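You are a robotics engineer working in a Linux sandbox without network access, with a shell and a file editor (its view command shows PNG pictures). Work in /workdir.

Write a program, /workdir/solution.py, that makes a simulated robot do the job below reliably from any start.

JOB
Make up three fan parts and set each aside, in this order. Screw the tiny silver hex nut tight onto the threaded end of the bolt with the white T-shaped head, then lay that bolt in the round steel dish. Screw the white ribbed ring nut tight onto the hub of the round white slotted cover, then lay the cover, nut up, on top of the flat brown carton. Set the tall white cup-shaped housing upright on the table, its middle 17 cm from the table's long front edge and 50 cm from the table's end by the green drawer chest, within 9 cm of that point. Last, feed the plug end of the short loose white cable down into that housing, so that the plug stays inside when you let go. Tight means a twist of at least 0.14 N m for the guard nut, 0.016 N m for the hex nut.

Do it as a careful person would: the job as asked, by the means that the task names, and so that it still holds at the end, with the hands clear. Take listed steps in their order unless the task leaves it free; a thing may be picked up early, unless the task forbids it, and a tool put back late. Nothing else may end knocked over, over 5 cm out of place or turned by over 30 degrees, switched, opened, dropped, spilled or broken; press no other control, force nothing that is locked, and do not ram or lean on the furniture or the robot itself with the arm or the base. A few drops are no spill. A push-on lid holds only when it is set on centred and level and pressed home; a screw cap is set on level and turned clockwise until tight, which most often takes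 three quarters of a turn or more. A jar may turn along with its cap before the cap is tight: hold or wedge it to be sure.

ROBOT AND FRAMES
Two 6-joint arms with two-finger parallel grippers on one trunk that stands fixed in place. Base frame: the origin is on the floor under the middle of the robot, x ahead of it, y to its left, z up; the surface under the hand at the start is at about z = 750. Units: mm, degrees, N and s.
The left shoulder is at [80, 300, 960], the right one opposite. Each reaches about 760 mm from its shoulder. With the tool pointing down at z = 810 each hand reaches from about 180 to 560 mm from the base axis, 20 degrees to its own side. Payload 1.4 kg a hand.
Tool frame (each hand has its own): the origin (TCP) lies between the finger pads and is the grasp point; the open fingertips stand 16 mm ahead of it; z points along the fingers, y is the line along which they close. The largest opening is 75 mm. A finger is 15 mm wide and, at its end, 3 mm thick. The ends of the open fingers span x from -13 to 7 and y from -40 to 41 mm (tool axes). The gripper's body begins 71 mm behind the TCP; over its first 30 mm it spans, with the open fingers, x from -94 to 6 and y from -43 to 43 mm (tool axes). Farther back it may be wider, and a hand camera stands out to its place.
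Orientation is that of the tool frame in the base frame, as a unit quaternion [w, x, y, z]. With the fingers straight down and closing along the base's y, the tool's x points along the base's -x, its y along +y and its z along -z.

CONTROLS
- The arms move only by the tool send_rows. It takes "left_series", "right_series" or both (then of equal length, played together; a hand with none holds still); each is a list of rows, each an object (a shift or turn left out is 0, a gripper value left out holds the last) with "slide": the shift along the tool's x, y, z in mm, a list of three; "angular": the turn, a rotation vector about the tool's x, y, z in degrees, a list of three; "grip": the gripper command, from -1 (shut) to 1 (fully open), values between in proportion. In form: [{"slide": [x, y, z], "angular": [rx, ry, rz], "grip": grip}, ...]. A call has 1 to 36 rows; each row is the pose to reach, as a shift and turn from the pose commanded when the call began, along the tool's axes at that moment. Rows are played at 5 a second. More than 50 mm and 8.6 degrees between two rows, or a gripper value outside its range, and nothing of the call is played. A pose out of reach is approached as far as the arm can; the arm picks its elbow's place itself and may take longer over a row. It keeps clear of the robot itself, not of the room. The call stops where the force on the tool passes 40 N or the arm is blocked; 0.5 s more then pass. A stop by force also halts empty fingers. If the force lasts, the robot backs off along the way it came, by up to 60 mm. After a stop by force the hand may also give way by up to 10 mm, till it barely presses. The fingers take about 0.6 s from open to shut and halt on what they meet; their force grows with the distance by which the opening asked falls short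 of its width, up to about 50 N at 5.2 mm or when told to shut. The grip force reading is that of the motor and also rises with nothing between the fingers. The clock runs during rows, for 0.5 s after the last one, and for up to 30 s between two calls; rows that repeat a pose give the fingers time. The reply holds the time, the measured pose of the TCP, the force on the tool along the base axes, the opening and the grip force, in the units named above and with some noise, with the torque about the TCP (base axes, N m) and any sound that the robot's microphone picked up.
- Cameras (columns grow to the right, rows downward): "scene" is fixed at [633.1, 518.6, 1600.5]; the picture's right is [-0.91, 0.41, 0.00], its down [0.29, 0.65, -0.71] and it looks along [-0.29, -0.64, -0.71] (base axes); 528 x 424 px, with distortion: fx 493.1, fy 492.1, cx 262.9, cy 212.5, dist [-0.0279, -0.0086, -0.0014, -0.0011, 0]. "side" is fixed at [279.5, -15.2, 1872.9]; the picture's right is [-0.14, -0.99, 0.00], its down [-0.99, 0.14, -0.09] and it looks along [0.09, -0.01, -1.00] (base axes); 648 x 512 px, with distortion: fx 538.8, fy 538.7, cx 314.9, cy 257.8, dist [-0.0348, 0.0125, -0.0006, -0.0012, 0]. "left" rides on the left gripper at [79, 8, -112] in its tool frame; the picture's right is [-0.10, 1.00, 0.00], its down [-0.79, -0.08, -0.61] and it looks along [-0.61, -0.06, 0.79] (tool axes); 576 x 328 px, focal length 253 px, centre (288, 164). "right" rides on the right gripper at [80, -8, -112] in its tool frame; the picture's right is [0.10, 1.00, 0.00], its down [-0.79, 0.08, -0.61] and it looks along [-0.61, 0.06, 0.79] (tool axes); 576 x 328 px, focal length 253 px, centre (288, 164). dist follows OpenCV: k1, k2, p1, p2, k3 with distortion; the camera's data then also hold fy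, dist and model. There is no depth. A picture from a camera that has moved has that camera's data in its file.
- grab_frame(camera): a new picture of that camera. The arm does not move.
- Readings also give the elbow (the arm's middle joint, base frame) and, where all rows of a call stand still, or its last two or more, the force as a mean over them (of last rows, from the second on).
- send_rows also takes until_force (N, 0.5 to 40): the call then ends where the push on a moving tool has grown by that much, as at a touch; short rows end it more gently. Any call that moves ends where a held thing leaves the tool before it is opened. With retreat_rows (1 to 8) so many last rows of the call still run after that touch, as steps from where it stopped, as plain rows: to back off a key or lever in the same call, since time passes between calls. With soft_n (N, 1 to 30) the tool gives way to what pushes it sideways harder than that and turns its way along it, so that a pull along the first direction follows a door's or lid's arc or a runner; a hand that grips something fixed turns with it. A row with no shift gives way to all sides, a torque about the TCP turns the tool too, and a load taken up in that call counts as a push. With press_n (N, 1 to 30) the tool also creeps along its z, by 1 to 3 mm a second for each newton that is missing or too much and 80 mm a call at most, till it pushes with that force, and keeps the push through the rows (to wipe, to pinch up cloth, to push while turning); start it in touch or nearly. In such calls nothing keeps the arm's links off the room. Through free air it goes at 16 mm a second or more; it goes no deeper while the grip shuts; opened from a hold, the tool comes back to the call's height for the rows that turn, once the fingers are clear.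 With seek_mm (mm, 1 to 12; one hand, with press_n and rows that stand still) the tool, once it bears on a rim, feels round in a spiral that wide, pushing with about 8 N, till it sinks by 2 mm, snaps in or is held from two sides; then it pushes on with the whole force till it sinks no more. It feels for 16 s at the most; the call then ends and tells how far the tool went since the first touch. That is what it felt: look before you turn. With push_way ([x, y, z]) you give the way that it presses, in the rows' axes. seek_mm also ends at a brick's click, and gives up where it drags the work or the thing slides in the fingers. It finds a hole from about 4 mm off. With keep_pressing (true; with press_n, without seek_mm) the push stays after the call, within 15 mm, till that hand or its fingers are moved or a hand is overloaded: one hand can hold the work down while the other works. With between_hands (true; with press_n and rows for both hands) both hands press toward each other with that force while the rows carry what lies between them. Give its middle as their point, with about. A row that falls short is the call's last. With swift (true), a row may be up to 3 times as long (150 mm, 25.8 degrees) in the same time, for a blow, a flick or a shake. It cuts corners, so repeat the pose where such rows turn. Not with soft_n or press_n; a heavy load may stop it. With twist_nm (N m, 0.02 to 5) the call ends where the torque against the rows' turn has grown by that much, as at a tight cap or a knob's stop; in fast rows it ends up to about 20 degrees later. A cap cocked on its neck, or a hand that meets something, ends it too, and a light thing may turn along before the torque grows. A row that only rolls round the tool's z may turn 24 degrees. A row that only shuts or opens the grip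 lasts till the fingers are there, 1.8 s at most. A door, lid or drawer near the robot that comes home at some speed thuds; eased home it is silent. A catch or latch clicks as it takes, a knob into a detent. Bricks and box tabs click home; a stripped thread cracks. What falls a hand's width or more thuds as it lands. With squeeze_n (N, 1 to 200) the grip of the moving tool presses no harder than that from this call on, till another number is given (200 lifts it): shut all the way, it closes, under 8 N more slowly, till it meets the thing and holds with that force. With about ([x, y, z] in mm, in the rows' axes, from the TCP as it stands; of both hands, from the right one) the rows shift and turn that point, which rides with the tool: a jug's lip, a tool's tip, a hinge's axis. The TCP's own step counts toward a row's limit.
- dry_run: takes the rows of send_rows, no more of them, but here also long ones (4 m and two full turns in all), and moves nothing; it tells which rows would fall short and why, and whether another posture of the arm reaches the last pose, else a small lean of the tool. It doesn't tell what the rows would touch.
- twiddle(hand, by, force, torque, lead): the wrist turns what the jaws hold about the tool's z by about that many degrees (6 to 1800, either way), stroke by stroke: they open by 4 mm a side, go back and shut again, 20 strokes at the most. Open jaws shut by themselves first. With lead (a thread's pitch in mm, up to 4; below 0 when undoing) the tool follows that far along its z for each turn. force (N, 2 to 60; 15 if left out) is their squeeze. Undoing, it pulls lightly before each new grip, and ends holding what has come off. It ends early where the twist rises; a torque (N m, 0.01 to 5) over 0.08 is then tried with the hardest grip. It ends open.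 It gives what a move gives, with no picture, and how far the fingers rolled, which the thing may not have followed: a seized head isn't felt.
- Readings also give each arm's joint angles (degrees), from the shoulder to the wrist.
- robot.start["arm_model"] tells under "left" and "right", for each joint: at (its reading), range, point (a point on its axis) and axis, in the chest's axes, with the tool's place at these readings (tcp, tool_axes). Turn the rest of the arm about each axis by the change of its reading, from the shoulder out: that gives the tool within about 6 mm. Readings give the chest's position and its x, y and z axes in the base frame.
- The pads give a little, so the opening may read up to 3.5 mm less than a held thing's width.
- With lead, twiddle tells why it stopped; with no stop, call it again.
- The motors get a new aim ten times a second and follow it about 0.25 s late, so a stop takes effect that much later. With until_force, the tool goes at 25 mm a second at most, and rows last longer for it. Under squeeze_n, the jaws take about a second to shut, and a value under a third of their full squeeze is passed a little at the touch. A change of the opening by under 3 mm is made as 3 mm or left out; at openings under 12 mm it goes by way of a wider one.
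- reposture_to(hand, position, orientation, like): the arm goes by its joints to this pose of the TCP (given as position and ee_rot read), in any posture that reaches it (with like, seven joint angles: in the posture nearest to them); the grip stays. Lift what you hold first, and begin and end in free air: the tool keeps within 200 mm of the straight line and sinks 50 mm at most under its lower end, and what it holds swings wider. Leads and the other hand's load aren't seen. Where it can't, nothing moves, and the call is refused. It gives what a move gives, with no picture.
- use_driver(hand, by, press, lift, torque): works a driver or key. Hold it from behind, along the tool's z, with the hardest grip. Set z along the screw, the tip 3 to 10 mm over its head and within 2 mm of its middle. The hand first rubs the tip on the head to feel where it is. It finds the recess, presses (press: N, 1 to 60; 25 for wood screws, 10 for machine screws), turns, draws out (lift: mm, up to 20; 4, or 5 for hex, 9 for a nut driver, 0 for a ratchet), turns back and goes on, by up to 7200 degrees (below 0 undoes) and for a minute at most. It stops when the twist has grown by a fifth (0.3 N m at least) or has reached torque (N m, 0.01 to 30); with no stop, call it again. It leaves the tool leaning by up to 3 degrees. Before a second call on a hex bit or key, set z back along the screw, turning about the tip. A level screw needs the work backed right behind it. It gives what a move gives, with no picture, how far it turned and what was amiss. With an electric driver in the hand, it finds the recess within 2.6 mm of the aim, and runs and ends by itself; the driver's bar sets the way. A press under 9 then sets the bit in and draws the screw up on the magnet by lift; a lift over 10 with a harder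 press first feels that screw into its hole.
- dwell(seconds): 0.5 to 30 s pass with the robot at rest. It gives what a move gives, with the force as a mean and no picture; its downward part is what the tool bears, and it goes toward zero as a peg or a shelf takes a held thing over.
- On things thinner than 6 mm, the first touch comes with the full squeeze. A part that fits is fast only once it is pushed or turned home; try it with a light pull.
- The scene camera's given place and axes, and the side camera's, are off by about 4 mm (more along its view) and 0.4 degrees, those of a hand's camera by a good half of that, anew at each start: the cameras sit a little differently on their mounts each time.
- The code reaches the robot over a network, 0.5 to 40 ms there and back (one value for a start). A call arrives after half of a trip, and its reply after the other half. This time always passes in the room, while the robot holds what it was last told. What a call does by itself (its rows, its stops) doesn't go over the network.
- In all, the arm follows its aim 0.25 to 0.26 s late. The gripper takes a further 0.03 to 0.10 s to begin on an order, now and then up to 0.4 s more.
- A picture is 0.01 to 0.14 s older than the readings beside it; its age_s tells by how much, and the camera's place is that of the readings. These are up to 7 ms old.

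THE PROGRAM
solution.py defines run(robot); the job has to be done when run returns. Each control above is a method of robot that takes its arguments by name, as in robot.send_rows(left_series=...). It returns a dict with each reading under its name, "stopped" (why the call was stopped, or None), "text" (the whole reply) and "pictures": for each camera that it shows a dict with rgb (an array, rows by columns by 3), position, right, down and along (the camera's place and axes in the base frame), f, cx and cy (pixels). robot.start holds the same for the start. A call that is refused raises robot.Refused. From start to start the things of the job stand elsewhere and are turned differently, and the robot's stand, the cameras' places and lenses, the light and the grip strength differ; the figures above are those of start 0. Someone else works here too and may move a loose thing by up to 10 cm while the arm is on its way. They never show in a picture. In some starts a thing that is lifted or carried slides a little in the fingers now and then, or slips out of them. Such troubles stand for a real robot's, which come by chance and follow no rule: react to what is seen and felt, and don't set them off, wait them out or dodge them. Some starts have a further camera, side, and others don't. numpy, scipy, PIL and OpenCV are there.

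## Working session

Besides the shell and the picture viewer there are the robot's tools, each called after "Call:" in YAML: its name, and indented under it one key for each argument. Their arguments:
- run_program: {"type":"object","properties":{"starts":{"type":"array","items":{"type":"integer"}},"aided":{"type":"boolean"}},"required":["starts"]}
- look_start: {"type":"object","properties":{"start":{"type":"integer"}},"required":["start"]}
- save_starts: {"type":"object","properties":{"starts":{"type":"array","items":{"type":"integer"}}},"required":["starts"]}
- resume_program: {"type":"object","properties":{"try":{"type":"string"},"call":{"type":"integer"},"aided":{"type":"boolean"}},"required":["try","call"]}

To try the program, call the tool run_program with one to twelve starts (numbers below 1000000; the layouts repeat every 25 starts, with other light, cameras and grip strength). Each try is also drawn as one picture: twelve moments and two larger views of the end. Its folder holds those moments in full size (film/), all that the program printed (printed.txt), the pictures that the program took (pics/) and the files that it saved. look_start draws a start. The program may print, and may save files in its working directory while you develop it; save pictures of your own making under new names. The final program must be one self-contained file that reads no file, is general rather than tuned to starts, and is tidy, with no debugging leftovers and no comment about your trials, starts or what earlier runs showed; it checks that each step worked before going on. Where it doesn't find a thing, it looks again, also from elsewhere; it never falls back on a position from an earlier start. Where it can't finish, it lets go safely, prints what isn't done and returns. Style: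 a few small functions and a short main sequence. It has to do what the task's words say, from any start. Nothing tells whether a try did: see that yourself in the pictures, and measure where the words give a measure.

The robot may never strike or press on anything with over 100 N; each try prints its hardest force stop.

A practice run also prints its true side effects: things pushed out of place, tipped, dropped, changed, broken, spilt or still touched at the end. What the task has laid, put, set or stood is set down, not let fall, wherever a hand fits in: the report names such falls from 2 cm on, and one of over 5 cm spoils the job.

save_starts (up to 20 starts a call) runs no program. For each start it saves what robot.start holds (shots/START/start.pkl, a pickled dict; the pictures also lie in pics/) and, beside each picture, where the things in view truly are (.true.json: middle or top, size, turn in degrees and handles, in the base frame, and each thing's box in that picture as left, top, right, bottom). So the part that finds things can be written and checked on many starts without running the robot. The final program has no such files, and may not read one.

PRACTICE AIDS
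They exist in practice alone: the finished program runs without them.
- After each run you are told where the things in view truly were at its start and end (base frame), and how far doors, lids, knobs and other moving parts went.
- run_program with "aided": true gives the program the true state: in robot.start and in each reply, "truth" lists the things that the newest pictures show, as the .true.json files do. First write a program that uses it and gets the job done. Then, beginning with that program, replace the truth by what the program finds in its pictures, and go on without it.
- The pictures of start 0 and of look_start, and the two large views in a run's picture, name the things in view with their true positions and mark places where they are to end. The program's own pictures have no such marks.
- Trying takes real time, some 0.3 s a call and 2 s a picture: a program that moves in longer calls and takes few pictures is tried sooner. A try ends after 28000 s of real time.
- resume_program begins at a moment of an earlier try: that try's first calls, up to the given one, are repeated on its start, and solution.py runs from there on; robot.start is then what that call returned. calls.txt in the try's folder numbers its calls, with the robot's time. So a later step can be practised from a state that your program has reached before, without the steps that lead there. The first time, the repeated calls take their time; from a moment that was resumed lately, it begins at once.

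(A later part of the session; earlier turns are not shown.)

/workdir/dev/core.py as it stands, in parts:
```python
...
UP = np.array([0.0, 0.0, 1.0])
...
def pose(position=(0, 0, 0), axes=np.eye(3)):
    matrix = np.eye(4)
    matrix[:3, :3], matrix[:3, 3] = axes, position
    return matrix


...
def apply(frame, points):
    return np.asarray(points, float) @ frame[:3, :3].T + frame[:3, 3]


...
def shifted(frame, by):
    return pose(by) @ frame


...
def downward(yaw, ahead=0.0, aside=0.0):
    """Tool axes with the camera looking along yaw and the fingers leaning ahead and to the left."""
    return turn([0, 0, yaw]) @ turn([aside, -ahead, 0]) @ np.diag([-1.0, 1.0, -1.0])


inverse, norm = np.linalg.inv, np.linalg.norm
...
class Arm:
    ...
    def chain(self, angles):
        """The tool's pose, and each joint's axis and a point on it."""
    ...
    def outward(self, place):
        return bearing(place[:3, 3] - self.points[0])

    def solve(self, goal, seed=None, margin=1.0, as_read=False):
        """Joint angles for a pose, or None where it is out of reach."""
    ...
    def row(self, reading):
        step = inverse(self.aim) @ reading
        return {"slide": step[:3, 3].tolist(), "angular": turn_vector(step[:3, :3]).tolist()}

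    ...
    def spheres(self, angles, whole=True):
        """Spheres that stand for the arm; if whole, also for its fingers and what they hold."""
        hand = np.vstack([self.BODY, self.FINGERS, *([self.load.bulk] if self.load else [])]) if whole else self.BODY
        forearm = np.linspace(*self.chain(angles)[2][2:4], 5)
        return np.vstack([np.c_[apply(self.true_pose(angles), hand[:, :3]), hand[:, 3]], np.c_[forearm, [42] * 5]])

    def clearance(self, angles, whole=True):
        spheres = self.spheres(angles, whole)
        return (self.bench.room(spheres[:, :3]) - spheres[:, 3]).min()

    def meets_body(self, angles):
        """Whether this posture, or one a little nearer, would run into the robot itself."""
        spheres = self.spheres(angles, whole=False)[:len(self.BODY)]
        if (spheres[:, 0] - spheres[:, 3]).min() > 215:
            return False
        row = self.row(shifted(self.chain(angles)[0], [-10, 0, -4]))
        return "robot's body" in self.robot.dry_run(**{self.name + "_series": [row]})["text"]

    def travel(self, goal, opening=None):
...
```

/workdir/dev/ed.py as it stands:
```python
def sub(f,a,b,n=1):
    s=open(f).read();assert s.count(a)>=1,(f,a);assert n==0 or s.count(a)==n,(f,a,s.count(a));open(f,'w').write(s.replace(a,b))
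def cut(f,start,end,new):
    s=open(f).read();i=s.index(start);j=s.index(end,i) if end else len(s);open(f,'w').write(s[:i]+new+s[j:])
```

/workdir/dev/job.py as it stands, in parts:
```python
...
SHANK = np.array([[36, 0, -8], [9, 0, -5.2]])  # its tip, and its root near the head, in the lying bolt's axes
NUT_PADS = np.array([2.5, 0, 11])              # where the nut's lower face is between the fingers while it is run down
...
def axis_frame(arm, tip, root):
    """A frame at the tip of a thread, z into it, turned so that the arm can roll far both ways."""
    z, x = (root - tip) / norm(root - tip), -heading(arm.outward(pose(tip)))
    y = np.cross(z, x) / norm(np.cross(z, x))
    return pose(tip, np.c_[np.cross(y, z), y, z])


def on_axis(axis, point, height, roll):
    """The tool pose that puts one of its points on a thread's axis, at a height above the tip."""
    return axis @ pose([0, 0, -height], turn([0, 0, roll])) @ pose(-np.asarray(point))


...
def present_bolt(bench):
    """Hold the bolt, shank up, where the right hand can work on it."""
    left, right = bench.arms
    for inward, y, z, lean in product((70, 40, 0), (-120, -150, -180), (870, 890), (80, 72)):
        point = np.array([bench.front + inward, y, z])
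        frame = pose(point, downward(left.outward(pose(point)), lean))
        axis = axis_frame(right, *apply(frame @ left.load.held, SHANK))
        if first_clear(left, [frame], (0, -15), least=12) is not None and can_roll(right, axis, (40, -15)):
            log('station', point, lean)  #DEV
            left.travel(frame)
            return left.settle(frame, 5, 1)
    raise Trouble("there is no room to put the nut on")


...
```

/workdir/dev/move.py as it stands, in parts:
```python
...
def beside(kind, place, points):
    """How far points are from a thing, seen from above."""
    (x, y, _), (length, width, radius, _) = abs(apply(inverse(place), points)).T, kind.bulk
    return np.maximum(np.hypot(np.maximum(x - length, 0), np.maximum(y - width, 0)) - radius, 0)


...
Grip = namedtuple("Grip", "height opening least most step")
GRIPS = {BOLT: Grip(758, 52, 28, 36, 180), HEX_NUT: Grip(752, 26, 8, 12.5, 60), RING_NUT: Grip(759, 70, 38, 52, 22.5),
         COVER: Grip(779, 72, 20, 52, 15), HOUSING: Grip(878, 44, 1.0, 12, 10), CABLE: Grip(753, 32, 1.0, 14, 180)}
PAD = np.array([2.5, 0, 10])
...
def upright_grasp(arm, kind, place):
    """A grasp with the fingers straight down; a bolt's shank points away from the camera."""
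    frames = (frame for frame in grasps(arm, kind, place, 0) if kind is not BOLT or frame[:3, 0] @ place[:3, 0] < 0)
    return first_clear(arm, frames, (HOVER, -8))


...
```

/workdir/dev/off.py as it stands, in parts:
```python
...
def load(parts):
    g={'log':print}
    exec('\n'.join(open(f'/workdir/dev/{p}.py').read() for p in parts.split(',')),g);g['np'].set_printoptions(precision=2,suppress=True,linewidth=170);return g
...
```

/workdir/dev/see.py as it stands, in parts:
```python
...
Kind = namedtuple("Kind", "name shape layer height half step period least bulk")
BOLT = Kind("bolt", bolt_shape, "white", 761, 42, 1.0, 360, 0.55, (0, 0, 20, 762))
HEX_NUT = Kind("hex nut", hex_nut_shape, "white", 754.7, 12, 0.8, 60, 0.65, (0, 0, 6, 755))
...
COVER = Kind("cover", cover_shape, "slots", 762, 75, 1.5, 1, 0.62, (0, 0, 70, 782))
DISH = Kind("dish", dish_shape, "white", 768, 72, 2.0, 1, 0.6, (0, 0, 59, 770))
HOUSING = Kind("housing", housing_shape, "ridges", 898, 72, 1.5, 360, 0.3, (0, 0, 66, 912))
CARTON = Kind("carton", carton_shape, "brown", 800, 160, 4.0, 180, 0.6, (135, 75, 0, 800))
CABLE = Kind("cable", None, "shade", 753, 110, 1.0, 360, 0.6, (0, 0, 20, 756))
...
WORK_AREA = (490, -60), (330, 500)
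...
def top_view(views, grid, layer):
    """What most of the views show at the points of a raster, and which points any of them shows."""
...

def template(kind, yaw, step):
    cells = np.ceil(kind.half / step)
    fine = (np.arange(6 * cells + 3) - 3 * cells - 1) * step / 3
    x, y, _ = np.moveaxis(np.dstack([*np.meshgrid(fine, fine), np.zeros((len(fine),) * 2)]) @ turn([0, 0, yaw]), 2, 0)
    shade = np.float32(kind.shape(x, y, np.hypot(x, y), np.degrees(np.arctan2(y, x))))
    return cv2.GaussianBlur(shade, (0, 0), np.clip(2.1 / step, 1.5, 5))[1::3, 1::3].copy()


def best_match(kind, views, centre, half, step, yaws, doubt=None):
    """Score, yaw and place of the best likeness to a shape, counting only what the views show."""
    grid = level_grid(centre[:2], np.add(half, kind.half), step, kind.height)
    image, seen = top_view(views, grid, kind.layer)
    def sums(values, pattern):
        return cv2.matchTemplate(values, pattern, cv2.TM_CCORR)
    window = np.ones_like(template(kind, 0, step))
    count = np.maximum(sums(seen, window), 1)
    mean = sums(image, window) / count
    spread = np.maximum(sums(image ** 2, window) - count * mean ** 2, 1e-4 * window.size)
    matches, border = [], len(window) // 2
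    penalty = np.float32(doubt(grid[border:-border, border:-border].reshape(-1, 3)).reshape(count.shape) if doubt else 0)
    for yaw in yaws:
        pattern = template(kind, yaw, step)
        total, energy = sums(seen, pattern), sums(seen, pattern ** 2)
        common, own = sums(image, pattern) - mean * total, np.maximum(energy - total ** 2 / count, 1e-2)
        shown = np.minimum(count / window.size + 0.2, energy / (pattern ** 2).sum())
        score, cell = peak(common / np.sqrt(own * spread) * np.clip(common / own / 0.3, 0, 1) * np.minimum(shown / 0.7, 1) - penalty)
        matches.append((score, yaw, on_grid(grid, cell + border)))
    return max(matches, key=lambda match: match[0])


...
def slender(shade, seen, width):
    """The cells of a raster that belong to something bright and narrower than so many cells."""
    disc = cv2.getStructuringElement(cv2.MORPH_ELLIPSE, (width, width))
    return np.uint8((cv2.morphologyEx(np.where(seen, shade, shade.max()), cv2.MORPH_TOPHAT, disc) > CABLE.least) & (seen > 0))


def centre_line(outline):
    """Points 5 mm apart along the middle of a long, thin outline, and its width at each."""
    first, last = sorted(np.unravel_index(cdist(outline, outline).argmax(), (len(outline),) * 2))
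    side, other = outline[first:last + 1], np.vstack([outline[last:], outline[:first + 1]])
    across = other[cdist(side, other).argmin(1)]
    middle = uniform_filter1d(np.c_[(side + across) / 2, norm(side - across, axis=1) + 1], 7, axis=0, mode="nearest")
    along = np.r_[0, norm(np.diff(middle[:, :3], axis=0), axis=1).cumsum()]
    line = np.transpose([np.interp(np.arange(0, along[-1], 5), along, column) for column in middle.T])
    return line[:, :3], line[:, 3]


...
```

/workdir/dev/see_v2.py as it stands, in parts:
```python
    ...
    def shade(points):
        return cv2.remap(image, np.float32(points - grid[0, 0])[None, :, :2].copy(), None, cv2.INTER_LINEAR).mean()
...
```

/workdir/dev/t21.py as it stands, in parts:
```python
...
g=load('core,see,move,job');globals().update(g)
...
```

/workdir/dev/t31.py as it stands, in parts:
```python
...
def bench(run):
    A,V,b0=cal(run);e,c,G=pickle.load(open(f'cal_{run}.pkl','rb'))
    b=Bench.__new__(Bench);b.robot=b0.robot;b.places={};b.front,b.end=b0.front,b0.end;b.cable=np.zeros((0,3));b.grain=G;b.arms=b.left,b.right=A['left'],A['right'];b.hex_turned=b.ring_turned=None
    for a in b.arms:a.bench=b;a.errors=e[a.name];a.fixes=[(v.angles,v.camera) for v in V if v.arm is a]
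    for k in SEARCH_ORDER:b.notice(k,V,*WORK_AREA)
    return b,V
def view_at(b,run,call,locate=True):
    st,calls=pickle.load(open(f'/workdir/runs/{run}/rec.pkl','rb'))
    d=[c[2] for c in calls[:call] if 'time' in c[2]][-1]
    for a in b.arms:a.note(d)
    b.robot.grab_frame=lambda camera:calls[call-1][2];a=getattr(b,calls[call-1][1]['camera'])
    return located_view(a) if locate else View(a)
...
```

```bash
cd /workdir/dev; cp core.py core_v3.py; cp see.py see_v3.py; cp move.py move_v3.py; cp job.py job_v3.py
cat > e_1.py <<'EOF'
from ed import *
sub('see.py','BOLT = Kind("bolt", bolt_shape, "white", 761, 42, 1.0, 360, 0.55,','BOLT = Kind("bolt", bolt_shape, "shade", 761, 42, 1.0, 360, 0.7,')
sub('see.py','''def template(kind, yaw, step):''','''def above_ground(shade, seen, width):
    """How much brighter than their surroundings the cells of a raster are, where narrower than so many cells."""
    disc = cv2.getStructuringElement(cv2.MORPH_ELLIPSE, (width, width))
    return cv2.morphologyEx(np.where(seen, shade, shade.max()), cv2.MORPH_TOPHAT, disc) * seen


def template(kind, yaw, step):''')
sub('see.py','''    image, seen = top_view(views, grid, kind.layer)
    def sums''','''    image, seen = top_view(views, grid, kind.layer)
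    if kind is BOLT:
        image = np.minimum(np.expm1(above_ground(image, seen, int(30 / step) + 1)) / 2, 1)
    def sums''')
cut('see.py','''    disc = cv2.getStructuringElement(cv2.MORPH_ELLIPSE, (width, width))
    return np.uint8(''','\n\ndef centre_line','''    return np.uint8(above_ground(shade, seen, width) > CABLE.least)
''')
sub('move.py','CABLE: Grip(753, 32, 1.0, 14, 180)','CABLE: Grip(753, 32, 0.4, 14, 180)')
EOF
python3 e_1.py; cat off.py t21.py
cat > t33.py <<'EOF'
from t31 import *
import re,glob
g['log']=lambda *a:None
def scores(kind,views,p,half,centre):
    s,y,q=best_match(kind,views,p,10,kind.step,np.arange(0,kind.period,10));s,y,q=best_match(kind,views,q,4*kind.step,kind.step/2,y+np.arange(-9,10,1.5))
    big=[k for k in(CARTON,HOUSING,COVER,DISH) if k in b.places][:3]
    f=best_match(kind,views,centre,half,kind.step,np.arange(0,kind.period,10),lambda P:(norm(P[:,:2]-q[:2],axis=1)<25)*1.+sum(beside(k,b.places[k],P)<8 for k in big))
    s2=best_match(kind,views,f[2],4*kind.step,kind.step/2,f[1]+np.arange(-9,10,1.5))[0]
    return f'{s:.2f}/{f[0]:.2f},{s2:.2f} {q[:2].round(1)} {y} false at {f[2][:2].round()}'
for run in sys.argv[1:]:
    b,V=bench(run);L=open(f'/workdir/runs/{run}/out.txt').read()
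    kind=BOLT
    p=b.places[kind][:3,3];print(run,b.front,'surv',scores(kind,V,p,WORK_AREA[1],WORK_AREA[0]))
    for m in [m for m in re.findall(r'\[(\d+) \d+s\] '+kind.name+r' \[',L) if int(m)>74][:2]:
        print(run,m.rjust(4),scores(kind,[view_at(b,run,int(m))],p,125,p))
EOF
python3 t33.py 028_start101 028_start108 028_start111 028_start113 028_start116 028_start122
```

```text
"offline helpers"
import pickle,types,sys,time,os
sys.path.append('/workdir');from mont import mont
def load(parts):
    g={'log':print}
    exec('\n'.join(open(f'/workdir/dev/{p}.py').read() for p in parts.split(',')),g);g['np'].set_printoptions(precision=2,suppress=True,linewidth=170);return g
def replay_views(g,run,upto=None):
    start,calls=pickle.load(open(f'/workdir/runs/{run}/rec.pkl','rb'))
    r=types.SimpleNamespace(start=start);b=types.SimpleNamespace(robot=r,front=0);A={n:g['Arm'](b,n) for n in('left','right')};V=[];T={}
    for t in start.get('truth',[]):T[t['name']]=t
    for i,(name,kw,d) in enumerate(calls[:upto]):
        for t in d.get('truth',[]):T[t['name']]=t
        if 'time' in d:
            for a in A.values():a.note(d)
        if name=='grab_frame' and kw['camera'] in A:
            r.grab_frame=lambda camera:d;v=g['View'](A[kw['camera']]);v.truth=dict(T);v.call=i;v.opening=v.arm.opening;V.append(v)
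    return A,V
def survey(g,run):
    A,V=replay_views(g,run,38 if run<'01' else 78);V=V if run<'01' else V[6:]
    e,cams,G=pickle.load(open(f'/workdir/dev/cal_{run}.pkl','rb'))
    for v,c in zip(V,cams):v.camera=c
    return A,V
RUNS=['007_start0','007_start3','007_start6','007_start7','007_start19','007_start34']
RUNS2=['021_start0','021_start5','021_start10','021_start23']
from off import *
g=load('core,see,move,job');globals().update(g)
def cal(run):
    A,V=replay_views(g,run,74);V=V[6:];f=f'/workdir/dev/cal_{run}.pkl'
    if not os.path.exists(f):
        G=calibrate(list(A.values()),V);pickle.dump(({n:a.errors for n,a in A.items()},[v.camera for v in V],G),open(f,'wb'))
    e,c,G=pickle.load(open(f,'rb'))
    for v,k in zip(V,c):v.camera=k
    b=A['left'].bench;b.front,b.end=table_corner(V)
    return A,V,b
if __name__=='__main__':
    A,V,b=cal('024_start9');ims=[]
    for fr in(b.front,0):
        b.front=fr;im,seen=top_view(V,level_grid((270,-310),(100,130),.5,754),'white');ims.append(np.dstack([np.uint8(im*255+60*(1-seen))]*3))
        find(PLUG,V,(251,-361),30)
    cv2.imwrite('/workdir/v/b.png',np.hstack(ims))
028_start101 185.0 surv 0.96/0.79,0.79 [301.5 106.6] 268.5 false at [ 596. -438.]
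028_start101   76 0.95/0.27,0.33 [302.  106.6] 271.5 false at [340. 153.]
028_start101  124 0.92/0.50,0.50 [304.5 100.7] 321.5 false at [361.   6.]
028_start108 275.0 surv 0.92/0.81,0.81 [400.9 152.3] 267.0 false at [ 292. -161.]
028_start108   76 0.96/0.23,0.23 [401.9 151.9] 270.0 false at [392.  37.]
028_start111 229.0 surv 0.96/0.80,0.80 [347.3 102.6] 267.0 false at [ 410. -282.]
028_start111   76 0.96/0.30,0.30 [348.1 102.3] 270.0 false at [245.  99.]
028_start113 233.0 surv 0.96/0.80,0.80 [350.8  58.8] 267.0 false at [ 411. -346.]
028_start113   76 0.95/0.33,0.35 [351.5  58.7] 271.5 false at [387. 107.]
028_start116 291.0 surv 0.95/0.83,0.84 [407.6 151.8] 267.0 false at [ 439. -271.]
028_start116   76 0.96/0.29,0.29 [408.5 151.2] 270.0 false at [305. 147.]
028_start122 185.0 surv 0.96/0.67,0.44 [302.2  55.1] 267.0 false at [ 760. -420.]
028_start122   76 0.94/0.31,0.37 [302.5  55.3] 271.5 false at [320. 104.]
028_start122   84 0.92/0.55,0.55 [303.2  54.7] 271.5 false at [366. -41.]
```

```bash
cd /workdir/dev; grep -h station ../runs/02[2-8]*/out.txt | head -30; grep -n -B6 -A3 "no room" ../runs/028_start101/out.txt | head -40
cat > t34.py <<'EOF'
from t31 import *
g['log']=lambda *a:None
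b,V=bench('028_start101')
b.robot.dry_run=lambda **k:{'text':''}
left,right=b.arms
place=b.places[BOLT];grasp=upright_grasp(left,BOLT,place);held=inverse(grasp)@place
del b.places[BOLT],b.places[HEX_NUT]
print(b.front,{k.name:p[:2,3].round() for k,p in b.places.items()})
for x,y,z,lean in product((255,275,295,315,335,355),(-60,-90,-120,-150,-180),(870,890,910),(80,72)):
    point=np.array([x,y,z]);frame=pose(point,downward(left.outward(pose(point)),lean));axis=axis_frame(right,*apply(frame@held,SHANK))
    L=[left.solve(shifted(frame,h*UP)) for h in(0,-15)]
    if any(a is None for a in L):continue
    R=[right.solve(on_axis(axis,NUT_PADS,h,r)) for h in(40,-15) for r in range(-80,101,45)]
    if any(a is None for a in R):continue
    print(x,y,z,lean,round(min(left.clearance(a,False) for a in L)),round(min(right.clearance(a,False) for a in R)),round(min((right.spheres(a,False)[:5,0]-right.spheres(a,False)[:5,3]).min() for a in R)),round(min((left.spheres(a,False)[:5,0]-left.spheres(a,False)[:5,3]).min() for a in L)))
EOF
python3 t34.py | awk 'NR==1 || $5>5' | head -70
```

```text
[94 201s] station [ 239. -120.  870.] 80
[94 204s] station [ 311. -120.  870.] 80
[109 232s] station [ 369. -120.  870.] 80
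[94 202s] station [ 239. -120.  870.] 80
[92 200s] station [ 311. -120.  870.] 80
[94 202s] station [ 239. -120.  870.] 80
[93 203s] station [ 311. -120.  870.] 80
[93 202s] station [ 329. -120.  870.] 80
[95 202s] station [ 345. -120.  870.] 80
[99 198s] station [ 299. -120.  890.] 72
[95 196s] station [ 303. -120.  870.] 72
[93 200s] station [ 361. -150.  870.] 80
12-[80 166s] landed [-0.77  1.05  1.37]
13-[81 168s] holding bolt 31.9
14-[88 179s] located 105 [-1.45 -1.85 -0.93 -0.21 -0.13 -0.14]
15-[88 179s] hex nut [303.12 -18.55 754.7 ] 9.0 0.91
16-[92 189s] landed [-0.64 -1.36 -2.89]
17-[93 191s] holding hex nut 9.7
18:[108 197s] TROUBLE fit_hex_nut there is no room to put the nut on
19-[111 207s] set down hex nut [-2.19 -2.48  0.09 -0.44  0.3  -0.08] [0.1 0.6 4.6]
20-[118 224s] set down bolt [-2.16  1.96  0.4   0.7   0.5   0.12] [-0.6  0.3  4.7]
21-[124 238s] located 110 [-0.29 -0.22  0.35  0.15 -0.02  0.  ]
--
23-[128 247s] landed [-1.12  1.05  0.72]
24-[129 249s] holding bolt 32.1
25-[133 260s] located 124 [-0.03 -0.32 -0.04 -0.07  0.09 -0.13]
26-[133 260s] hex nut [308.24 -16.29 754.7 ] 22.5 0.9
27-[137 269s] landed [-1.46 -0.68 -2.41]
28-[138 271s] holding hex nut 11.1
29:[153 278s] TROUBLE fit_hex_nut there is no room to put the nut on
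30-[156 288s] set down hex nut [-2.33 -1.5  -0.12 -0.56  0.34 -0.12] [-0.5  0.1  4.2]
31-[163 306s] set down bolt [-2.59  2.24  0.41  0.39  0.44 -0.1 ] [1.3 0.2 4.7]
32-[169 319s] located 110 [-0.2   0.54 -0.1  -0.03 -0.05  0.03]
--
34-[173 328s] landed [-1.06  0.93  1.3 ]
35-[174 330s] holding bolt 31.9
36-[178 341s] located 123 [-0.18 -0.2   0.39 -0.03 -0.04  0.08]
37-[178 341s] hex nut [315.54  -8.49 754.7 ] 28.5 0.92
38-[183 354s] landed [-0.89 -0.55 -3.04]
39-[184 356s] holding hex nut 11.1
40:[199 362s] TROUBLE fit_hex_nut there is no room to put the nut on
41-[202 372s] set down hex nut [-2.37 -1.91 -0.2  -0.5   0.33 -0.28] [-1.1 -0.7  2.8]
42-[209 390s] set down bolt [-3.56  3.1   0.42  0.51  0.76 -0.09] [ 1.1 -0.8  3.9]
43-[215 404s] located 100 [-0.26 -0.35 -0.32 -0.02  0.05 -0.  ]
--
45-[219 413s] landed [-0.53 -0.28  1.47]
46-[220 415s] holding bolt 31.9
47-[224 426s] located 129 [-0.48 -0.18  0.06 -0.03 -0.   -0.11]
48-[224 426s] hex nut [320.94  -4.13 754.7 ] 48.5 0.91
49-[228 435s] landed [-0.66 -0.81 -2.93]
50-[229 437s] holding hex nut 10.8
51:[244 444s] TROUBLE fit_hex_nut there is no room to put the nut on
185.0 {'carton': array([337., 237.]), 'housing': array([ 542., -165.]), 'cover': array([ 356., -117.]), 'dish': array([561.,  53.]), 'ring nut': array([381.,   1.]), 'cable': array([ 385., -331.])}
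255 -60 870 72 16 103 186 143
255 -60 890 80 17 127 176 138
255 -60 890 72 20 111 186 143
255 -60 910 80 23 138 176 138
255 -60 910 72 20 122 186 143
255 -90 870 80 19 113 176 142
255 -90 870 72 20 101 185 147
255 -90 890 80 21 123 176 142
255 -90 890 72 23 110 185 147
255 -90 910 80 27 135 176 142
255 -90 910 72 23 121 185 147
255 -120 870 80 19 114 176 146
255 -120 870 72 24 105 185 151
255 -120 890 80 24 124 176 146
255 -120 890 72 27 114 185 151
255 -120 910 80 30 136 176 146
255 -120 910 72 27 124 185 151
255 -150 870 80 19 122 176 149
255 -150 870 72 27 112 183 154
255 -150 890 80 27 131 176 149
255 -150 890 72 30 122 183 154
255 -150 910 80 33 142 176 149
255 -150 910 72 30 133 183 154
255 -180 870 80 19 123 173 153
255 -180 870 72 30 117 179 157
255 -180 890 80 30 134 173 153
255 -180 890 72 33 126 179 157
255 -180 910 80 35 146 173 153
275 -60 870 72 31 83 210 158
275 -60 890 80 32 109 199 152
275 -60 890 72 35 93 210 158
275 -60 910 80 37 122 199 152
275 -60 910 72 35 105 210 158
275 -90 870 80 19 94 198 157
275 -90 870 72 35 81 209 162
275 -90 890 80 36 105 198 157
275 -90 890 72 39 91 209 162
275 -90 910 80 41 118 198 157
275 -90 910 72 39 103 209 162
275 -120 870 80 19 96 199 161
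275 -120 870 72 36 86 209 166
275 -120 890 80 39 107 199 161
275 -120 890 72 42 95 209 166
275 -120 910 80 44 119 199 161
275 -120 910 72 42 107 209 166
275 -150 870 80 19 102 197 164
275 -150 870 72 36 92 205 169
275 -150 890 80 39 114 197 164
275 -150 890 72 46 103 205 169
275 -150 910 80 47 126 197 164
275 -150 910 72 46 116 205 169
275 -180 870 80 19 104 194 168
275 -180 870 72 36 97 201 172
275 -180 890 80 39 116 194 168
275 -180 890 72 48 108 201 172
275 -180 910 80 50 129 194 168
295 -60 870 72 36 64 233 173
295 -60 890 80 39 93 221 167
295 -60 890 72 50 75 233 173
295 -60 910 80 52 106 221 167
295 -60 910 72 50 89 233 173
295 -90 870 80 19 76 221 172
295 -90 870 72 36 62 232 177
295 -90 890 80 39 88 221 172
295 -90 890 72 54 73 232 177
295 -90 910 80 56 103 221 172
295 -90 910 72 54 87 232 177
295 -120 870 80 19 78 221 176
295 -120 870 72 36 67 230 181
```

```bash
cd /workdir/dev; python3 - <<'EOF'
import pickle,numpy as np
st,calls=pickle.load(open('/workdir/runs/028_start101/rec.pkl','rb'))
for i in list(range(93,109)):
    n,k,d=calls[i]
    print(i+1,n,list(k.keys()),d['text'][:330].replace('\n',' | ') if n=='dry_run' else '')
st,calls=pickle.load(open('/workdir/runs/028_start113/rec.pkl','rb'))
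for i,(n,k,d) in enumerate(calls):
    if n=='dry_run':print(i+1,n,list(k.keys()),d['text'][:200].replace('\n',' | '))
EOF
```

```text
94 send_rows ['right_series'] 
95 send_rows ['right_series'] 
96 dry_run ['left_series'] left hand would fall short: row 1 (row 1: the arm would meet the robot's body; short by 398.0 mm and 85.0 degrees; another posture of the arm reaches the last pose)
97 dry_run ['left_series'] left hand would fall short: row 1 (row 1: the arm would meet the robot's body; short by 378.0 mm and 77.0 degrees; another posture of the arm reaches the last pose)
98 dry_run ['left_series'] left hand would fall short: row 1 (row 1: the arm would meet the robot's body; short by 382.0 mm and 82.0 degrees; another posture of the arm reaches the last pose)
99 dry_run ['left_series'] left hand would fall short: row 1 (row 1: the arm would meet the robot's body; short by 68.0 mm and 14.0 degrees; another posture of the arm reaches the last pose)
100 dry_run ['left_series'] left hand would fall short: row 1 (row 1: the arm would meet the robot's body; short by 412.0 mm and 84.0 degrees; another posture of the arm reaches the last pose)
101 dry_run ['left_series'] left hand would fall short: row 1 (row 1: the arm would meet the robot's body; short by 112.0 mm and 21.0 degrees; another posture of the arm reaches the last pose)
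102 dry_run ['left_series'] left hand would fall short: row 1 (row 1: the arm would meet the robot's body; short by 115.0 mm and 23.0 degrees; another posture of the arm reaches the last pose)
103 dry_run ['left_series'] left hand would fall short: row 1 (row 1: the arm would meet the robot's body; short by 71.0 mm and 14.0 degrees; another posture of the arm reaches the last pose)
104 dry_run ['left_series'] left hand would fall short: row 1 (row 1: the arm would meet the robot's body; short by 155.0 mm and 31.0 degrees; another posture of the arm reaches the last pose)
105 dry_run ['left_series'] left hand would fall short: row 1 (row 1: the arm would meet the robot's body; short by 117.0 mm and 22.0 degrees; another posture of the arm reaches the last pose)
106 dry_run ['left_series'] left hand would fall short: row 1 (row 1: the arm would meet the robot's body; short by 119.0 mm and 23.0 degrees; another posture of the arm reaches the last pose)
107 dry_run ['left_series'] every row is in reach
108 dry_run ['left_series'] left hand would fall short: row 1 (row 1: the arm would meet the robot's body; short by 106.0 mm and 20.0 degrees; another posture of the arm reaches the last pose)
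109 send_rows ['right_series'] 
93 dry_run ['left_series'] left hand would fall short: row 1 (row 1: the arm would meet the robot's body; short by 140.0 mm and 29.0 degrees; another posture of the arm reaches the last pose)
94 dry_run ['left_series'] every row is in reach
95 dry_run ['left_series'] every row is in reach
337 dry_run ['left_series'] every row is in reach
340 dry_run ['right_series'] every row is in reach
341 dry_run ['right_series'] every row is in reach
343 dry_run ['right_series'] every row is in reach
376 dry_run ['right_series'] every row is in reach
379 dry_run ['right_series'] every row is in reach
408 dry_run ['right_series'] every row is in reach
413 dry_run ['right_series'] every row is in reach
416 dry_run ['right_series'] every row is in reach
```

```bash
cd /workdir/dev; cat > e_2.py <<'EOF'
from ed import *
sub('core.py','''        row = self.row(shifted(self.chain(angles)[0], [-10, 0, -4]))
        return "robot's body" in self.robot.dry_run(**{self.name + "_series": [row]})["text"]
''','''        way = [self.chain(posture - [0, 16, 0, 0, 0, 0])[0] for posture in np.linspace(self.angles, angles, 8)]
        rows = [self.row(frame) for frame in way + [shifted(self.chain(angles)[0], [-10, 0, -4])]]
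        return "robot's body" in self.robot.dry_run(**{self.name + "_series": rows})["text"]
''')
sub('job.py','product((70, 40, 0), (-120, -150, -180), (870, 890), (80, 72))','product((70, 40, 100, 0), (-120, -150, -180), (870, 890), (80, 72))')
EOF
python3 e_2.py; python3 - <<'EOF'
import pickle,numpy as np
st,calls=pickle.load(open('/workdir/runs/028_start101/rec.pkl','rb'))
print(st['arm_model']['left']['range'])
EOF
grep -n -E "plug tip|over |low |end |TROUBLE" ../runs/028_start1{08,13,16}/out.txt ../runs/027*/out.txt | cut -c1-230 | head -60
```

```text
[[-148.0, 173.0], [-88.0, 118.0], [0.0, 0.0], [2.0, 175.0], [-88.0, 88.0], [2.0, 178.0], [-118.0, 118.0]]
../runs/028_start108/out.txt:5:[74 125s] cover [ 425.95 -118.48  762.  ] 0 0.91
../runs/028_start108/out.txt:78:[252 588s] cover [ 426.35 -118.19  762.  ] 0 0.88
../runs/028_start108/out.txt:91:[281 653s] cover [ 429.3  -123.79  762.  ] 0 0.77
../runs/028_start108/out.txt:96:[292 681s] cover [ 430.88 -119.14  762.  ] 0 0.59
../runs/028_start108/out.txt:97:[292 681s] cover [ 431.16 -119.38  762.  ] 0 0.59
../runs/028_start108/out.txt:98:[297 692s] cover [ 429.85 -120.07  762.  ] 0 0.68
../runs/028_start108/out.txt:106:[313 718s] cover [ 429.71 -119.78  762.  ] 0 0.71
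../runs/028_start108/out.txt:114:[330 746s] cover [ 430.83 -118.55  762.  ] 0 0.72
../runs/028_start108/out.txt:122:[348 776s] cover [ 429.54 -116.82  762.  ] 0 0.72
../runs/028_start108/out.txt:131:[370 814s] cover [ 431.94 -117.64  762.  ] 0 0.74
../runs/028_start108/out.txt:133:[376 829s] holding cover 44.2
../runs/028_start108/out.txt:134:[380 839s] set down cover [-2.32  0.16  0.93  0.06  0.32 -0.04] [-0.1 -0.1  2.4]
../runs/028_start108/out.txt:136:[385 846s] cover [466.39 250.01 812.  ] 0 0.81
../runs/028_start108/out.txt:154:[426 923s] plug tip 654 [514.96 -95.73 947.56] [ 423.88 -166.72 1102.56] ([427.0, -121.0, 963.0], -69.0, 90)
../runs/028_start108/out.txt:155:[429 927s] over 40 [ 440.96   40.47 1102.  ] ([368.0, -19.0, 962.0], -52.0, 91) ([448.0, 40.0, 831.0], -132.0, 0)
../runs/028_start108/out.txt:157:[431 938s] low [426.61  15.4  892.16] 2.2 ([351.0, -47.0, 853.0], 37.0, 47)
../runs/028_start108/out.txt:163:[442 959s] end ([389.0, 4.0, 753.0], -36.0, 178) ([451.0, 44.0, 831.0], -133.0, 0)
../runs/028_start113/out.txt:5:[74 126s] cover [ 357.47 -184.46  762.  ] 0 0.9
../runs/028_start113/out.txt:78:[250 579s] cover [ 357.54 -185.43  762.  ] 0 0.87
../runs/028_start113/out.txt:85:[262 602s] cover [ 360.12 -188.09  762.  ] 0 0.8
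../runs/028_start113/out.txt:90:[270 620s] cover [ 361.88 -183.92  762.  ] 0 0.6
../runs/028_start113/out.txt:91:[270 620s] cover [ 360.96 -184.01  762.  ] 0 0.6
../runs/028_start113/out.txt:92:[275 632s] cover [ 363.1  -187.32  762.  ] 0 0.73
../runs/028_start113/out.txt:100:[290 658s] cover [ 364.56 -183.51  762.  ] 0 0.74
../runs/028_start113/out.txt:108:[305 683s] cover [ 365.49 -179.33  762.  ] 0 0.75
../runs/028_start113/out.txt:116:[321 710s] cover [ 366.38 -175.29  762.  ] 0 0.77
../runs/028_start113/out.txt:125:[345 748s] cover [ 372.45 -173.98  762.  ] 0 0.82
../runs/028_start113/out.txt:127:[350 758s] holding cover 44.8
../runs/028_start113/out.txt:128:[354 768s] set down cover [-3.57  0.19  1.12  0.03  0.14  0.71] [-3.6 -4.7  1. ]
../runs/028_start113/out.txt:130:[359 776s] cover [386.82 185.4  812.  ] 0 0.85
../runs/028_start113/out.txt:148:[400 850s] plug tip 2507 [ 396.23 -307.31  947.18] [ 381.22 -253.19 1102.18] ([405.0, -303.0, 949.0], 100.0, 90)
../runs/028_start113/out.txt:149:[403 854s] over 28 [ 399.26  -47.01 1102.  ] ([384.0, -40.0, 949.0], 97.0, 96) ([404.0, -54.0, 831.0], -126.0, 0)
../runs/028_start113/out.txt:151:[405 865s] low [391.1  -34.84 890.27] 1.4 ([408.0, -60.0, 772.0], -138.0, 49)
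../runs/028_start113/out.txt:157:[418 887s] end ([406.0, -55.0, 771.0], -160.0, 42) ([404.0, -53.0, 831.0], -123.0, 0)
../runs/028_start116/out.txt:5:[74 124s] cover [ 381.09 -110.32  762.  ] 0 0.91
../runs/028_start116/out.txt:78:[250 585s] cover [ 381.65 -110.41  762.  ] 0 0.9
../runs/028_start116/out.txt:91:[278 646s] cover [ 384.97 -116.8   762.  ] 0 0.78
../runs/028_start116/out.txt:96:[287 667s] cover [ 384.32 -110.98  762.  ] 0 0.59
../runs/028_start116/out.txt:97:[287 667s] cover [ 384.51 -110.65  762.  ] 0 0.59
../runs/028_start116/out.txt:98:[292 678s] cover [ 387.48 -117.32  762.  ] 0 0.72
../runs/028_start116/out.txt:106:[308 705s] cover [ 388.33 -118.87  762.  ] 0 0.72
../runs/028_start116/out.txt:114:[324 732s] cover [ 388.25 -118.48  762.  ] 0 0.74
../runs/028_start116/out.txt:122:[340 758s] cover [ 389.71 -118.13  762.  ] 0 0.76
../runs/028_start116/out.txt:133:[363 798s] cover [ 395.38 -121.76  762.  ] 0 0.75
../runs/028_start116/out.txt:135:[368 809s] holding cover 45.2
../runs/028_start116/out.txt:136:[372 819s] set down cover [-0.98  0.05  1.03  0.11  0.38 -0.01] [0.2 0.3 3.8]
../runs/028_start116/out.txt:138:[377 826s] cover [436.72 280.27 812.  ] 0 0.82
../runs/028_start116/out.txt:156:[416 900s] plug tip 1377 [ 421.61 -114.91  947.13] [ 438.58 -163.25 1102.13] ([424.0, -121.0, 957.0], -52.0, 91)
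../runs/028_start116/out.txt:157:[419 904s] over 46 [ 466.92   47.43 1102.  ] ([469.0, 43.0, 958.0], -32.0, 91) ([466.0, 47.0, 831.0], -125.0, 0)
../runs/028_start116/out.txt:159:[421 913s] low [474.82  37.92 902.21] 0.8 ([457.0, 72.0, 774.0], 57.0, 62)
../runs/028_start116/out.txt:160:[421 913s] TROUBLE feed_cable the cable has slipped from the fingers
../runs/028_start116/out.txt:184:[474 1028s] TROUBLE feed_cable the cable is not to be found
../runs/028_start116/out.txt:205:[520 1134s] TROUBLE feed_cable the cable is not to be found
../runs/028_start116/out.txt:226:[566 1245s] TROUBLE feed_cable the cable is not to be found
../runs/027_start10/out.txt:5:[74 125s] cover [ 313.11 -210.5   762.  ] 0 0.86
../runs/027_start10/out.txt:14:[96 165s] cover [ 317.02 -206.51  762.  ] 0 0.83
../runs/027_start10/out.txt:16:[101 176s] holding cover 25.4
../runs/027_start10/out.txt:17:[105 186s] set down cover [ 1.45 -1.1   0.13 -0.3   0.11 -0.23] [0.2 0.3 1.4]
../runs/027_start10/out.txt:19:[110 193s] cover [375.57 180.62 812.  ] 0 0.85
../runs/027_start10/out.txt:43:[164 291s] plug tip 2987 [ 397.99 -317.2   945.46] [ 387.83 -258.97 1100.46] ([402.0, -307.0, 949.0], 94.0, 91)
```

```bash
cd /workdir/dev; python3 pics.py 028_start108:420-429 028_start113:394-403 028_start116:410-419 zoom=0.8 cols=4 g=0.8; grep -h -E "plug tip|\] over " ../runs/02[5-8]*/out.txt | cut -c1-170
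```

```text
[149 298s] plug tip 46986 (np.int64(225), np.int64(221)) [486.1  251.71 952.85] [ 350.74 -212.32 1097.85] ([376.0, -260.0, 950.0], 111.0, 89)
[164 291s] plug tip 2987 [ 397.99 -317.2   945.46] [ 387.83 -258.97 1100.46] ([402.0, -307.0, 949.0], 94.0, 91)
[168 295s] over 34 [ 449.67  -52.53 1102.  ] ([445.0, -39.0, 951.0], 118.0, 91) ([447.0, -54.0, 831.0], -159.0, 0)
[201 410s] plug tip 2296 [ 439.19 -221.97  944.9 ] [ 411.84 -167.98 1099.9 ] ([458.0, -206.0, 958.0], 108.0, 91)
[205 414s] over 46 [ 472.07   36.89 1102.  ] ([479.0, 50.0, 961.0], 125.0, 92) ([484.0, 43.0, 831.0], -135.0, 0)
[181 359s] plug tip 724 [ 480.36 -368.32  943.93] [ 473.4  -308.92 1098.93] ([488.0, -364.0, 959.0], 86.0, 91)
[185 364s] over 46 [ 536.43 -102.05 1102.  ] ([534.0, -96.0, 965.0], 108.0, 91) ([537.0, -106.0, 831.0], -153.0, 0)
[169 301s] plug tip 2028 [ 330.94 -256.63  944.24] [ 324.59 -308.8  1099.24] ([343.0, -260.0, 956.0], -91.0, 90)
[173 305s] over 28 [ 392.41 -101.35 1102.  ] ([403.0, -108.0, 957.0], -61.0, 90) ([403.0, -104.0, 831.0], -138.0, 0)
[167 333s] plug tip 2799 [ 412.66 -265.32  946.35] [ 389.6  -213.48 1101.35] ([411.0, -259.0, 955.0], 107.0, 89)
[171 338s] over 34 [ 450.84   -6.15 1102.  ] ([441.0, 1.0, 958.0], 129.0, 90) ([446.0, -10.0, 831.0], -132.0, 0)
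[426 923s] plug tip 654 [514.96 -95.73 947.56] [ 423.88 -166.72 1102.56] ([427.0, -121.0, 963.0], -69.0, 90)
[429 927s] over 40 [ 440.96   40.47 1102.  ] ([368.0, -19.0, 962.0], -52.0, 91) ([448.0, 40.0, 831.0], -132.0, 0)
[400 850s] plug tip 2507 [ 396.23 -307.31  947.18] [ 381.22 -253.19 1102.18] ([405.0, -303.0, 949.0], 100.0, 90)
[403 854s] over 28 [ 399.26  -47.01 1102.  ] ([384.0, -40.0, 949.0], 97.0, 96) ([404.0, -54.0, 831.0], -126.0, 0)
[416 900s] plug tip 1377 [ 421.61 -114.91  947.13] [ 438.58 -163.25 1102.13] ([424.0, -121.0, 957.0], -52.0, 91)
[419 904s] over 46 [ 466.92   47.43 1102.  ] ([469.0, 43.0, 958.0], -32.0, 91) ([466.0, 47.0, 831.0], -125.0, 0)
```

View /workdir/v/a.png

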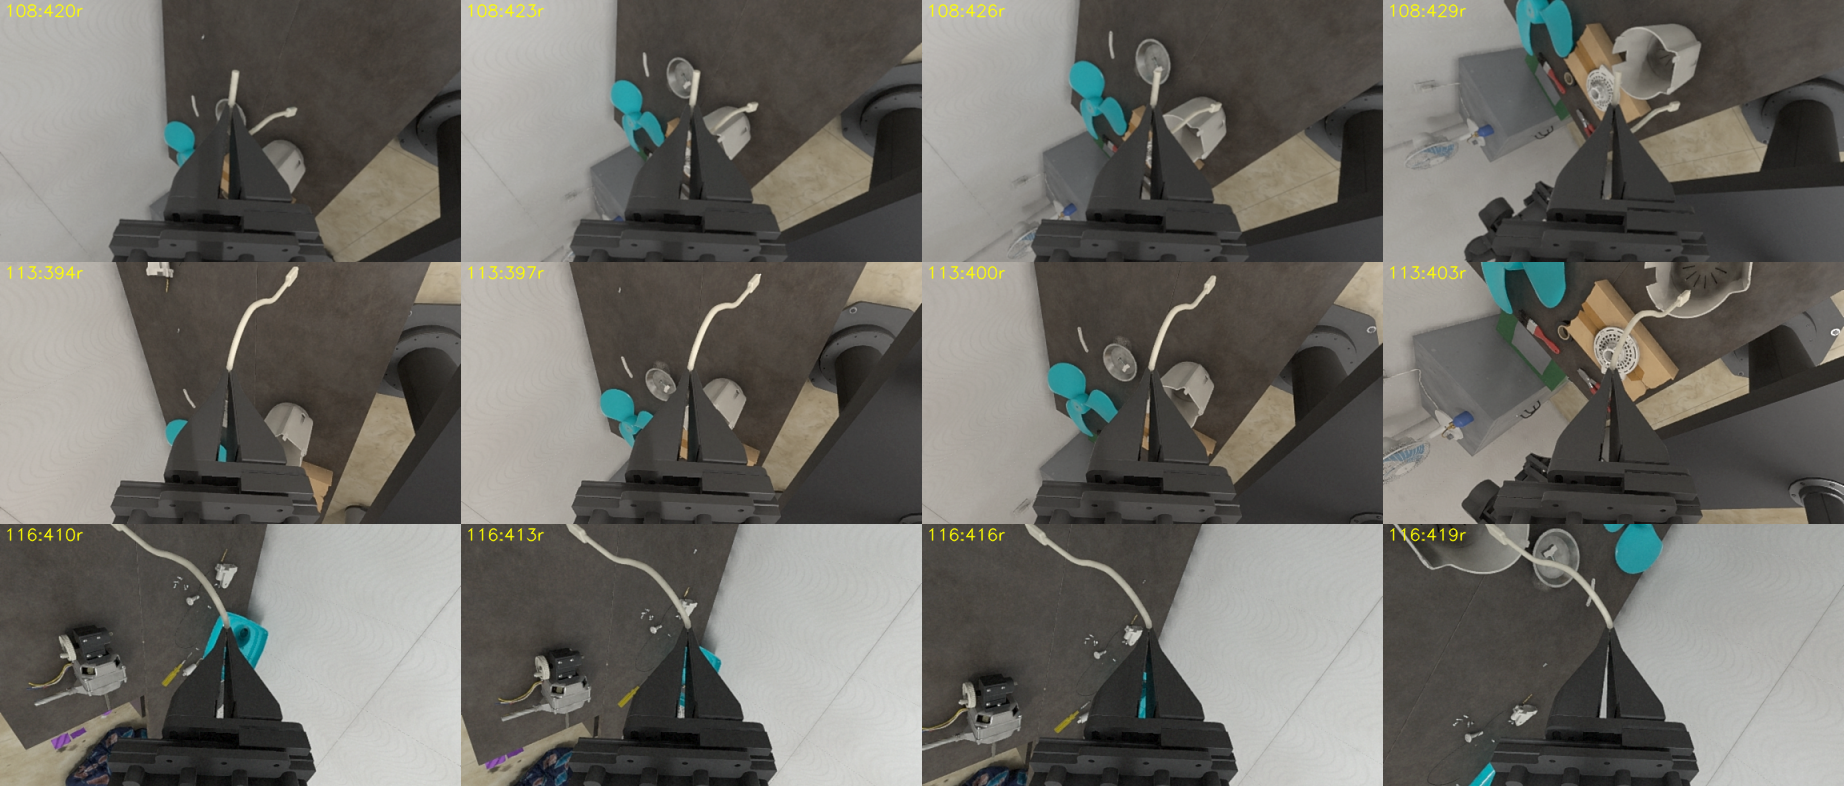

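```bash
cd /workdir/dev; python3 pics.py 028_start108:-4 028_start113:-4 027_start10:-4 027_start7:-4 crop=150,0,430,220 zoom=1.6 cols=4 g=1
```

```text
(no output)
```

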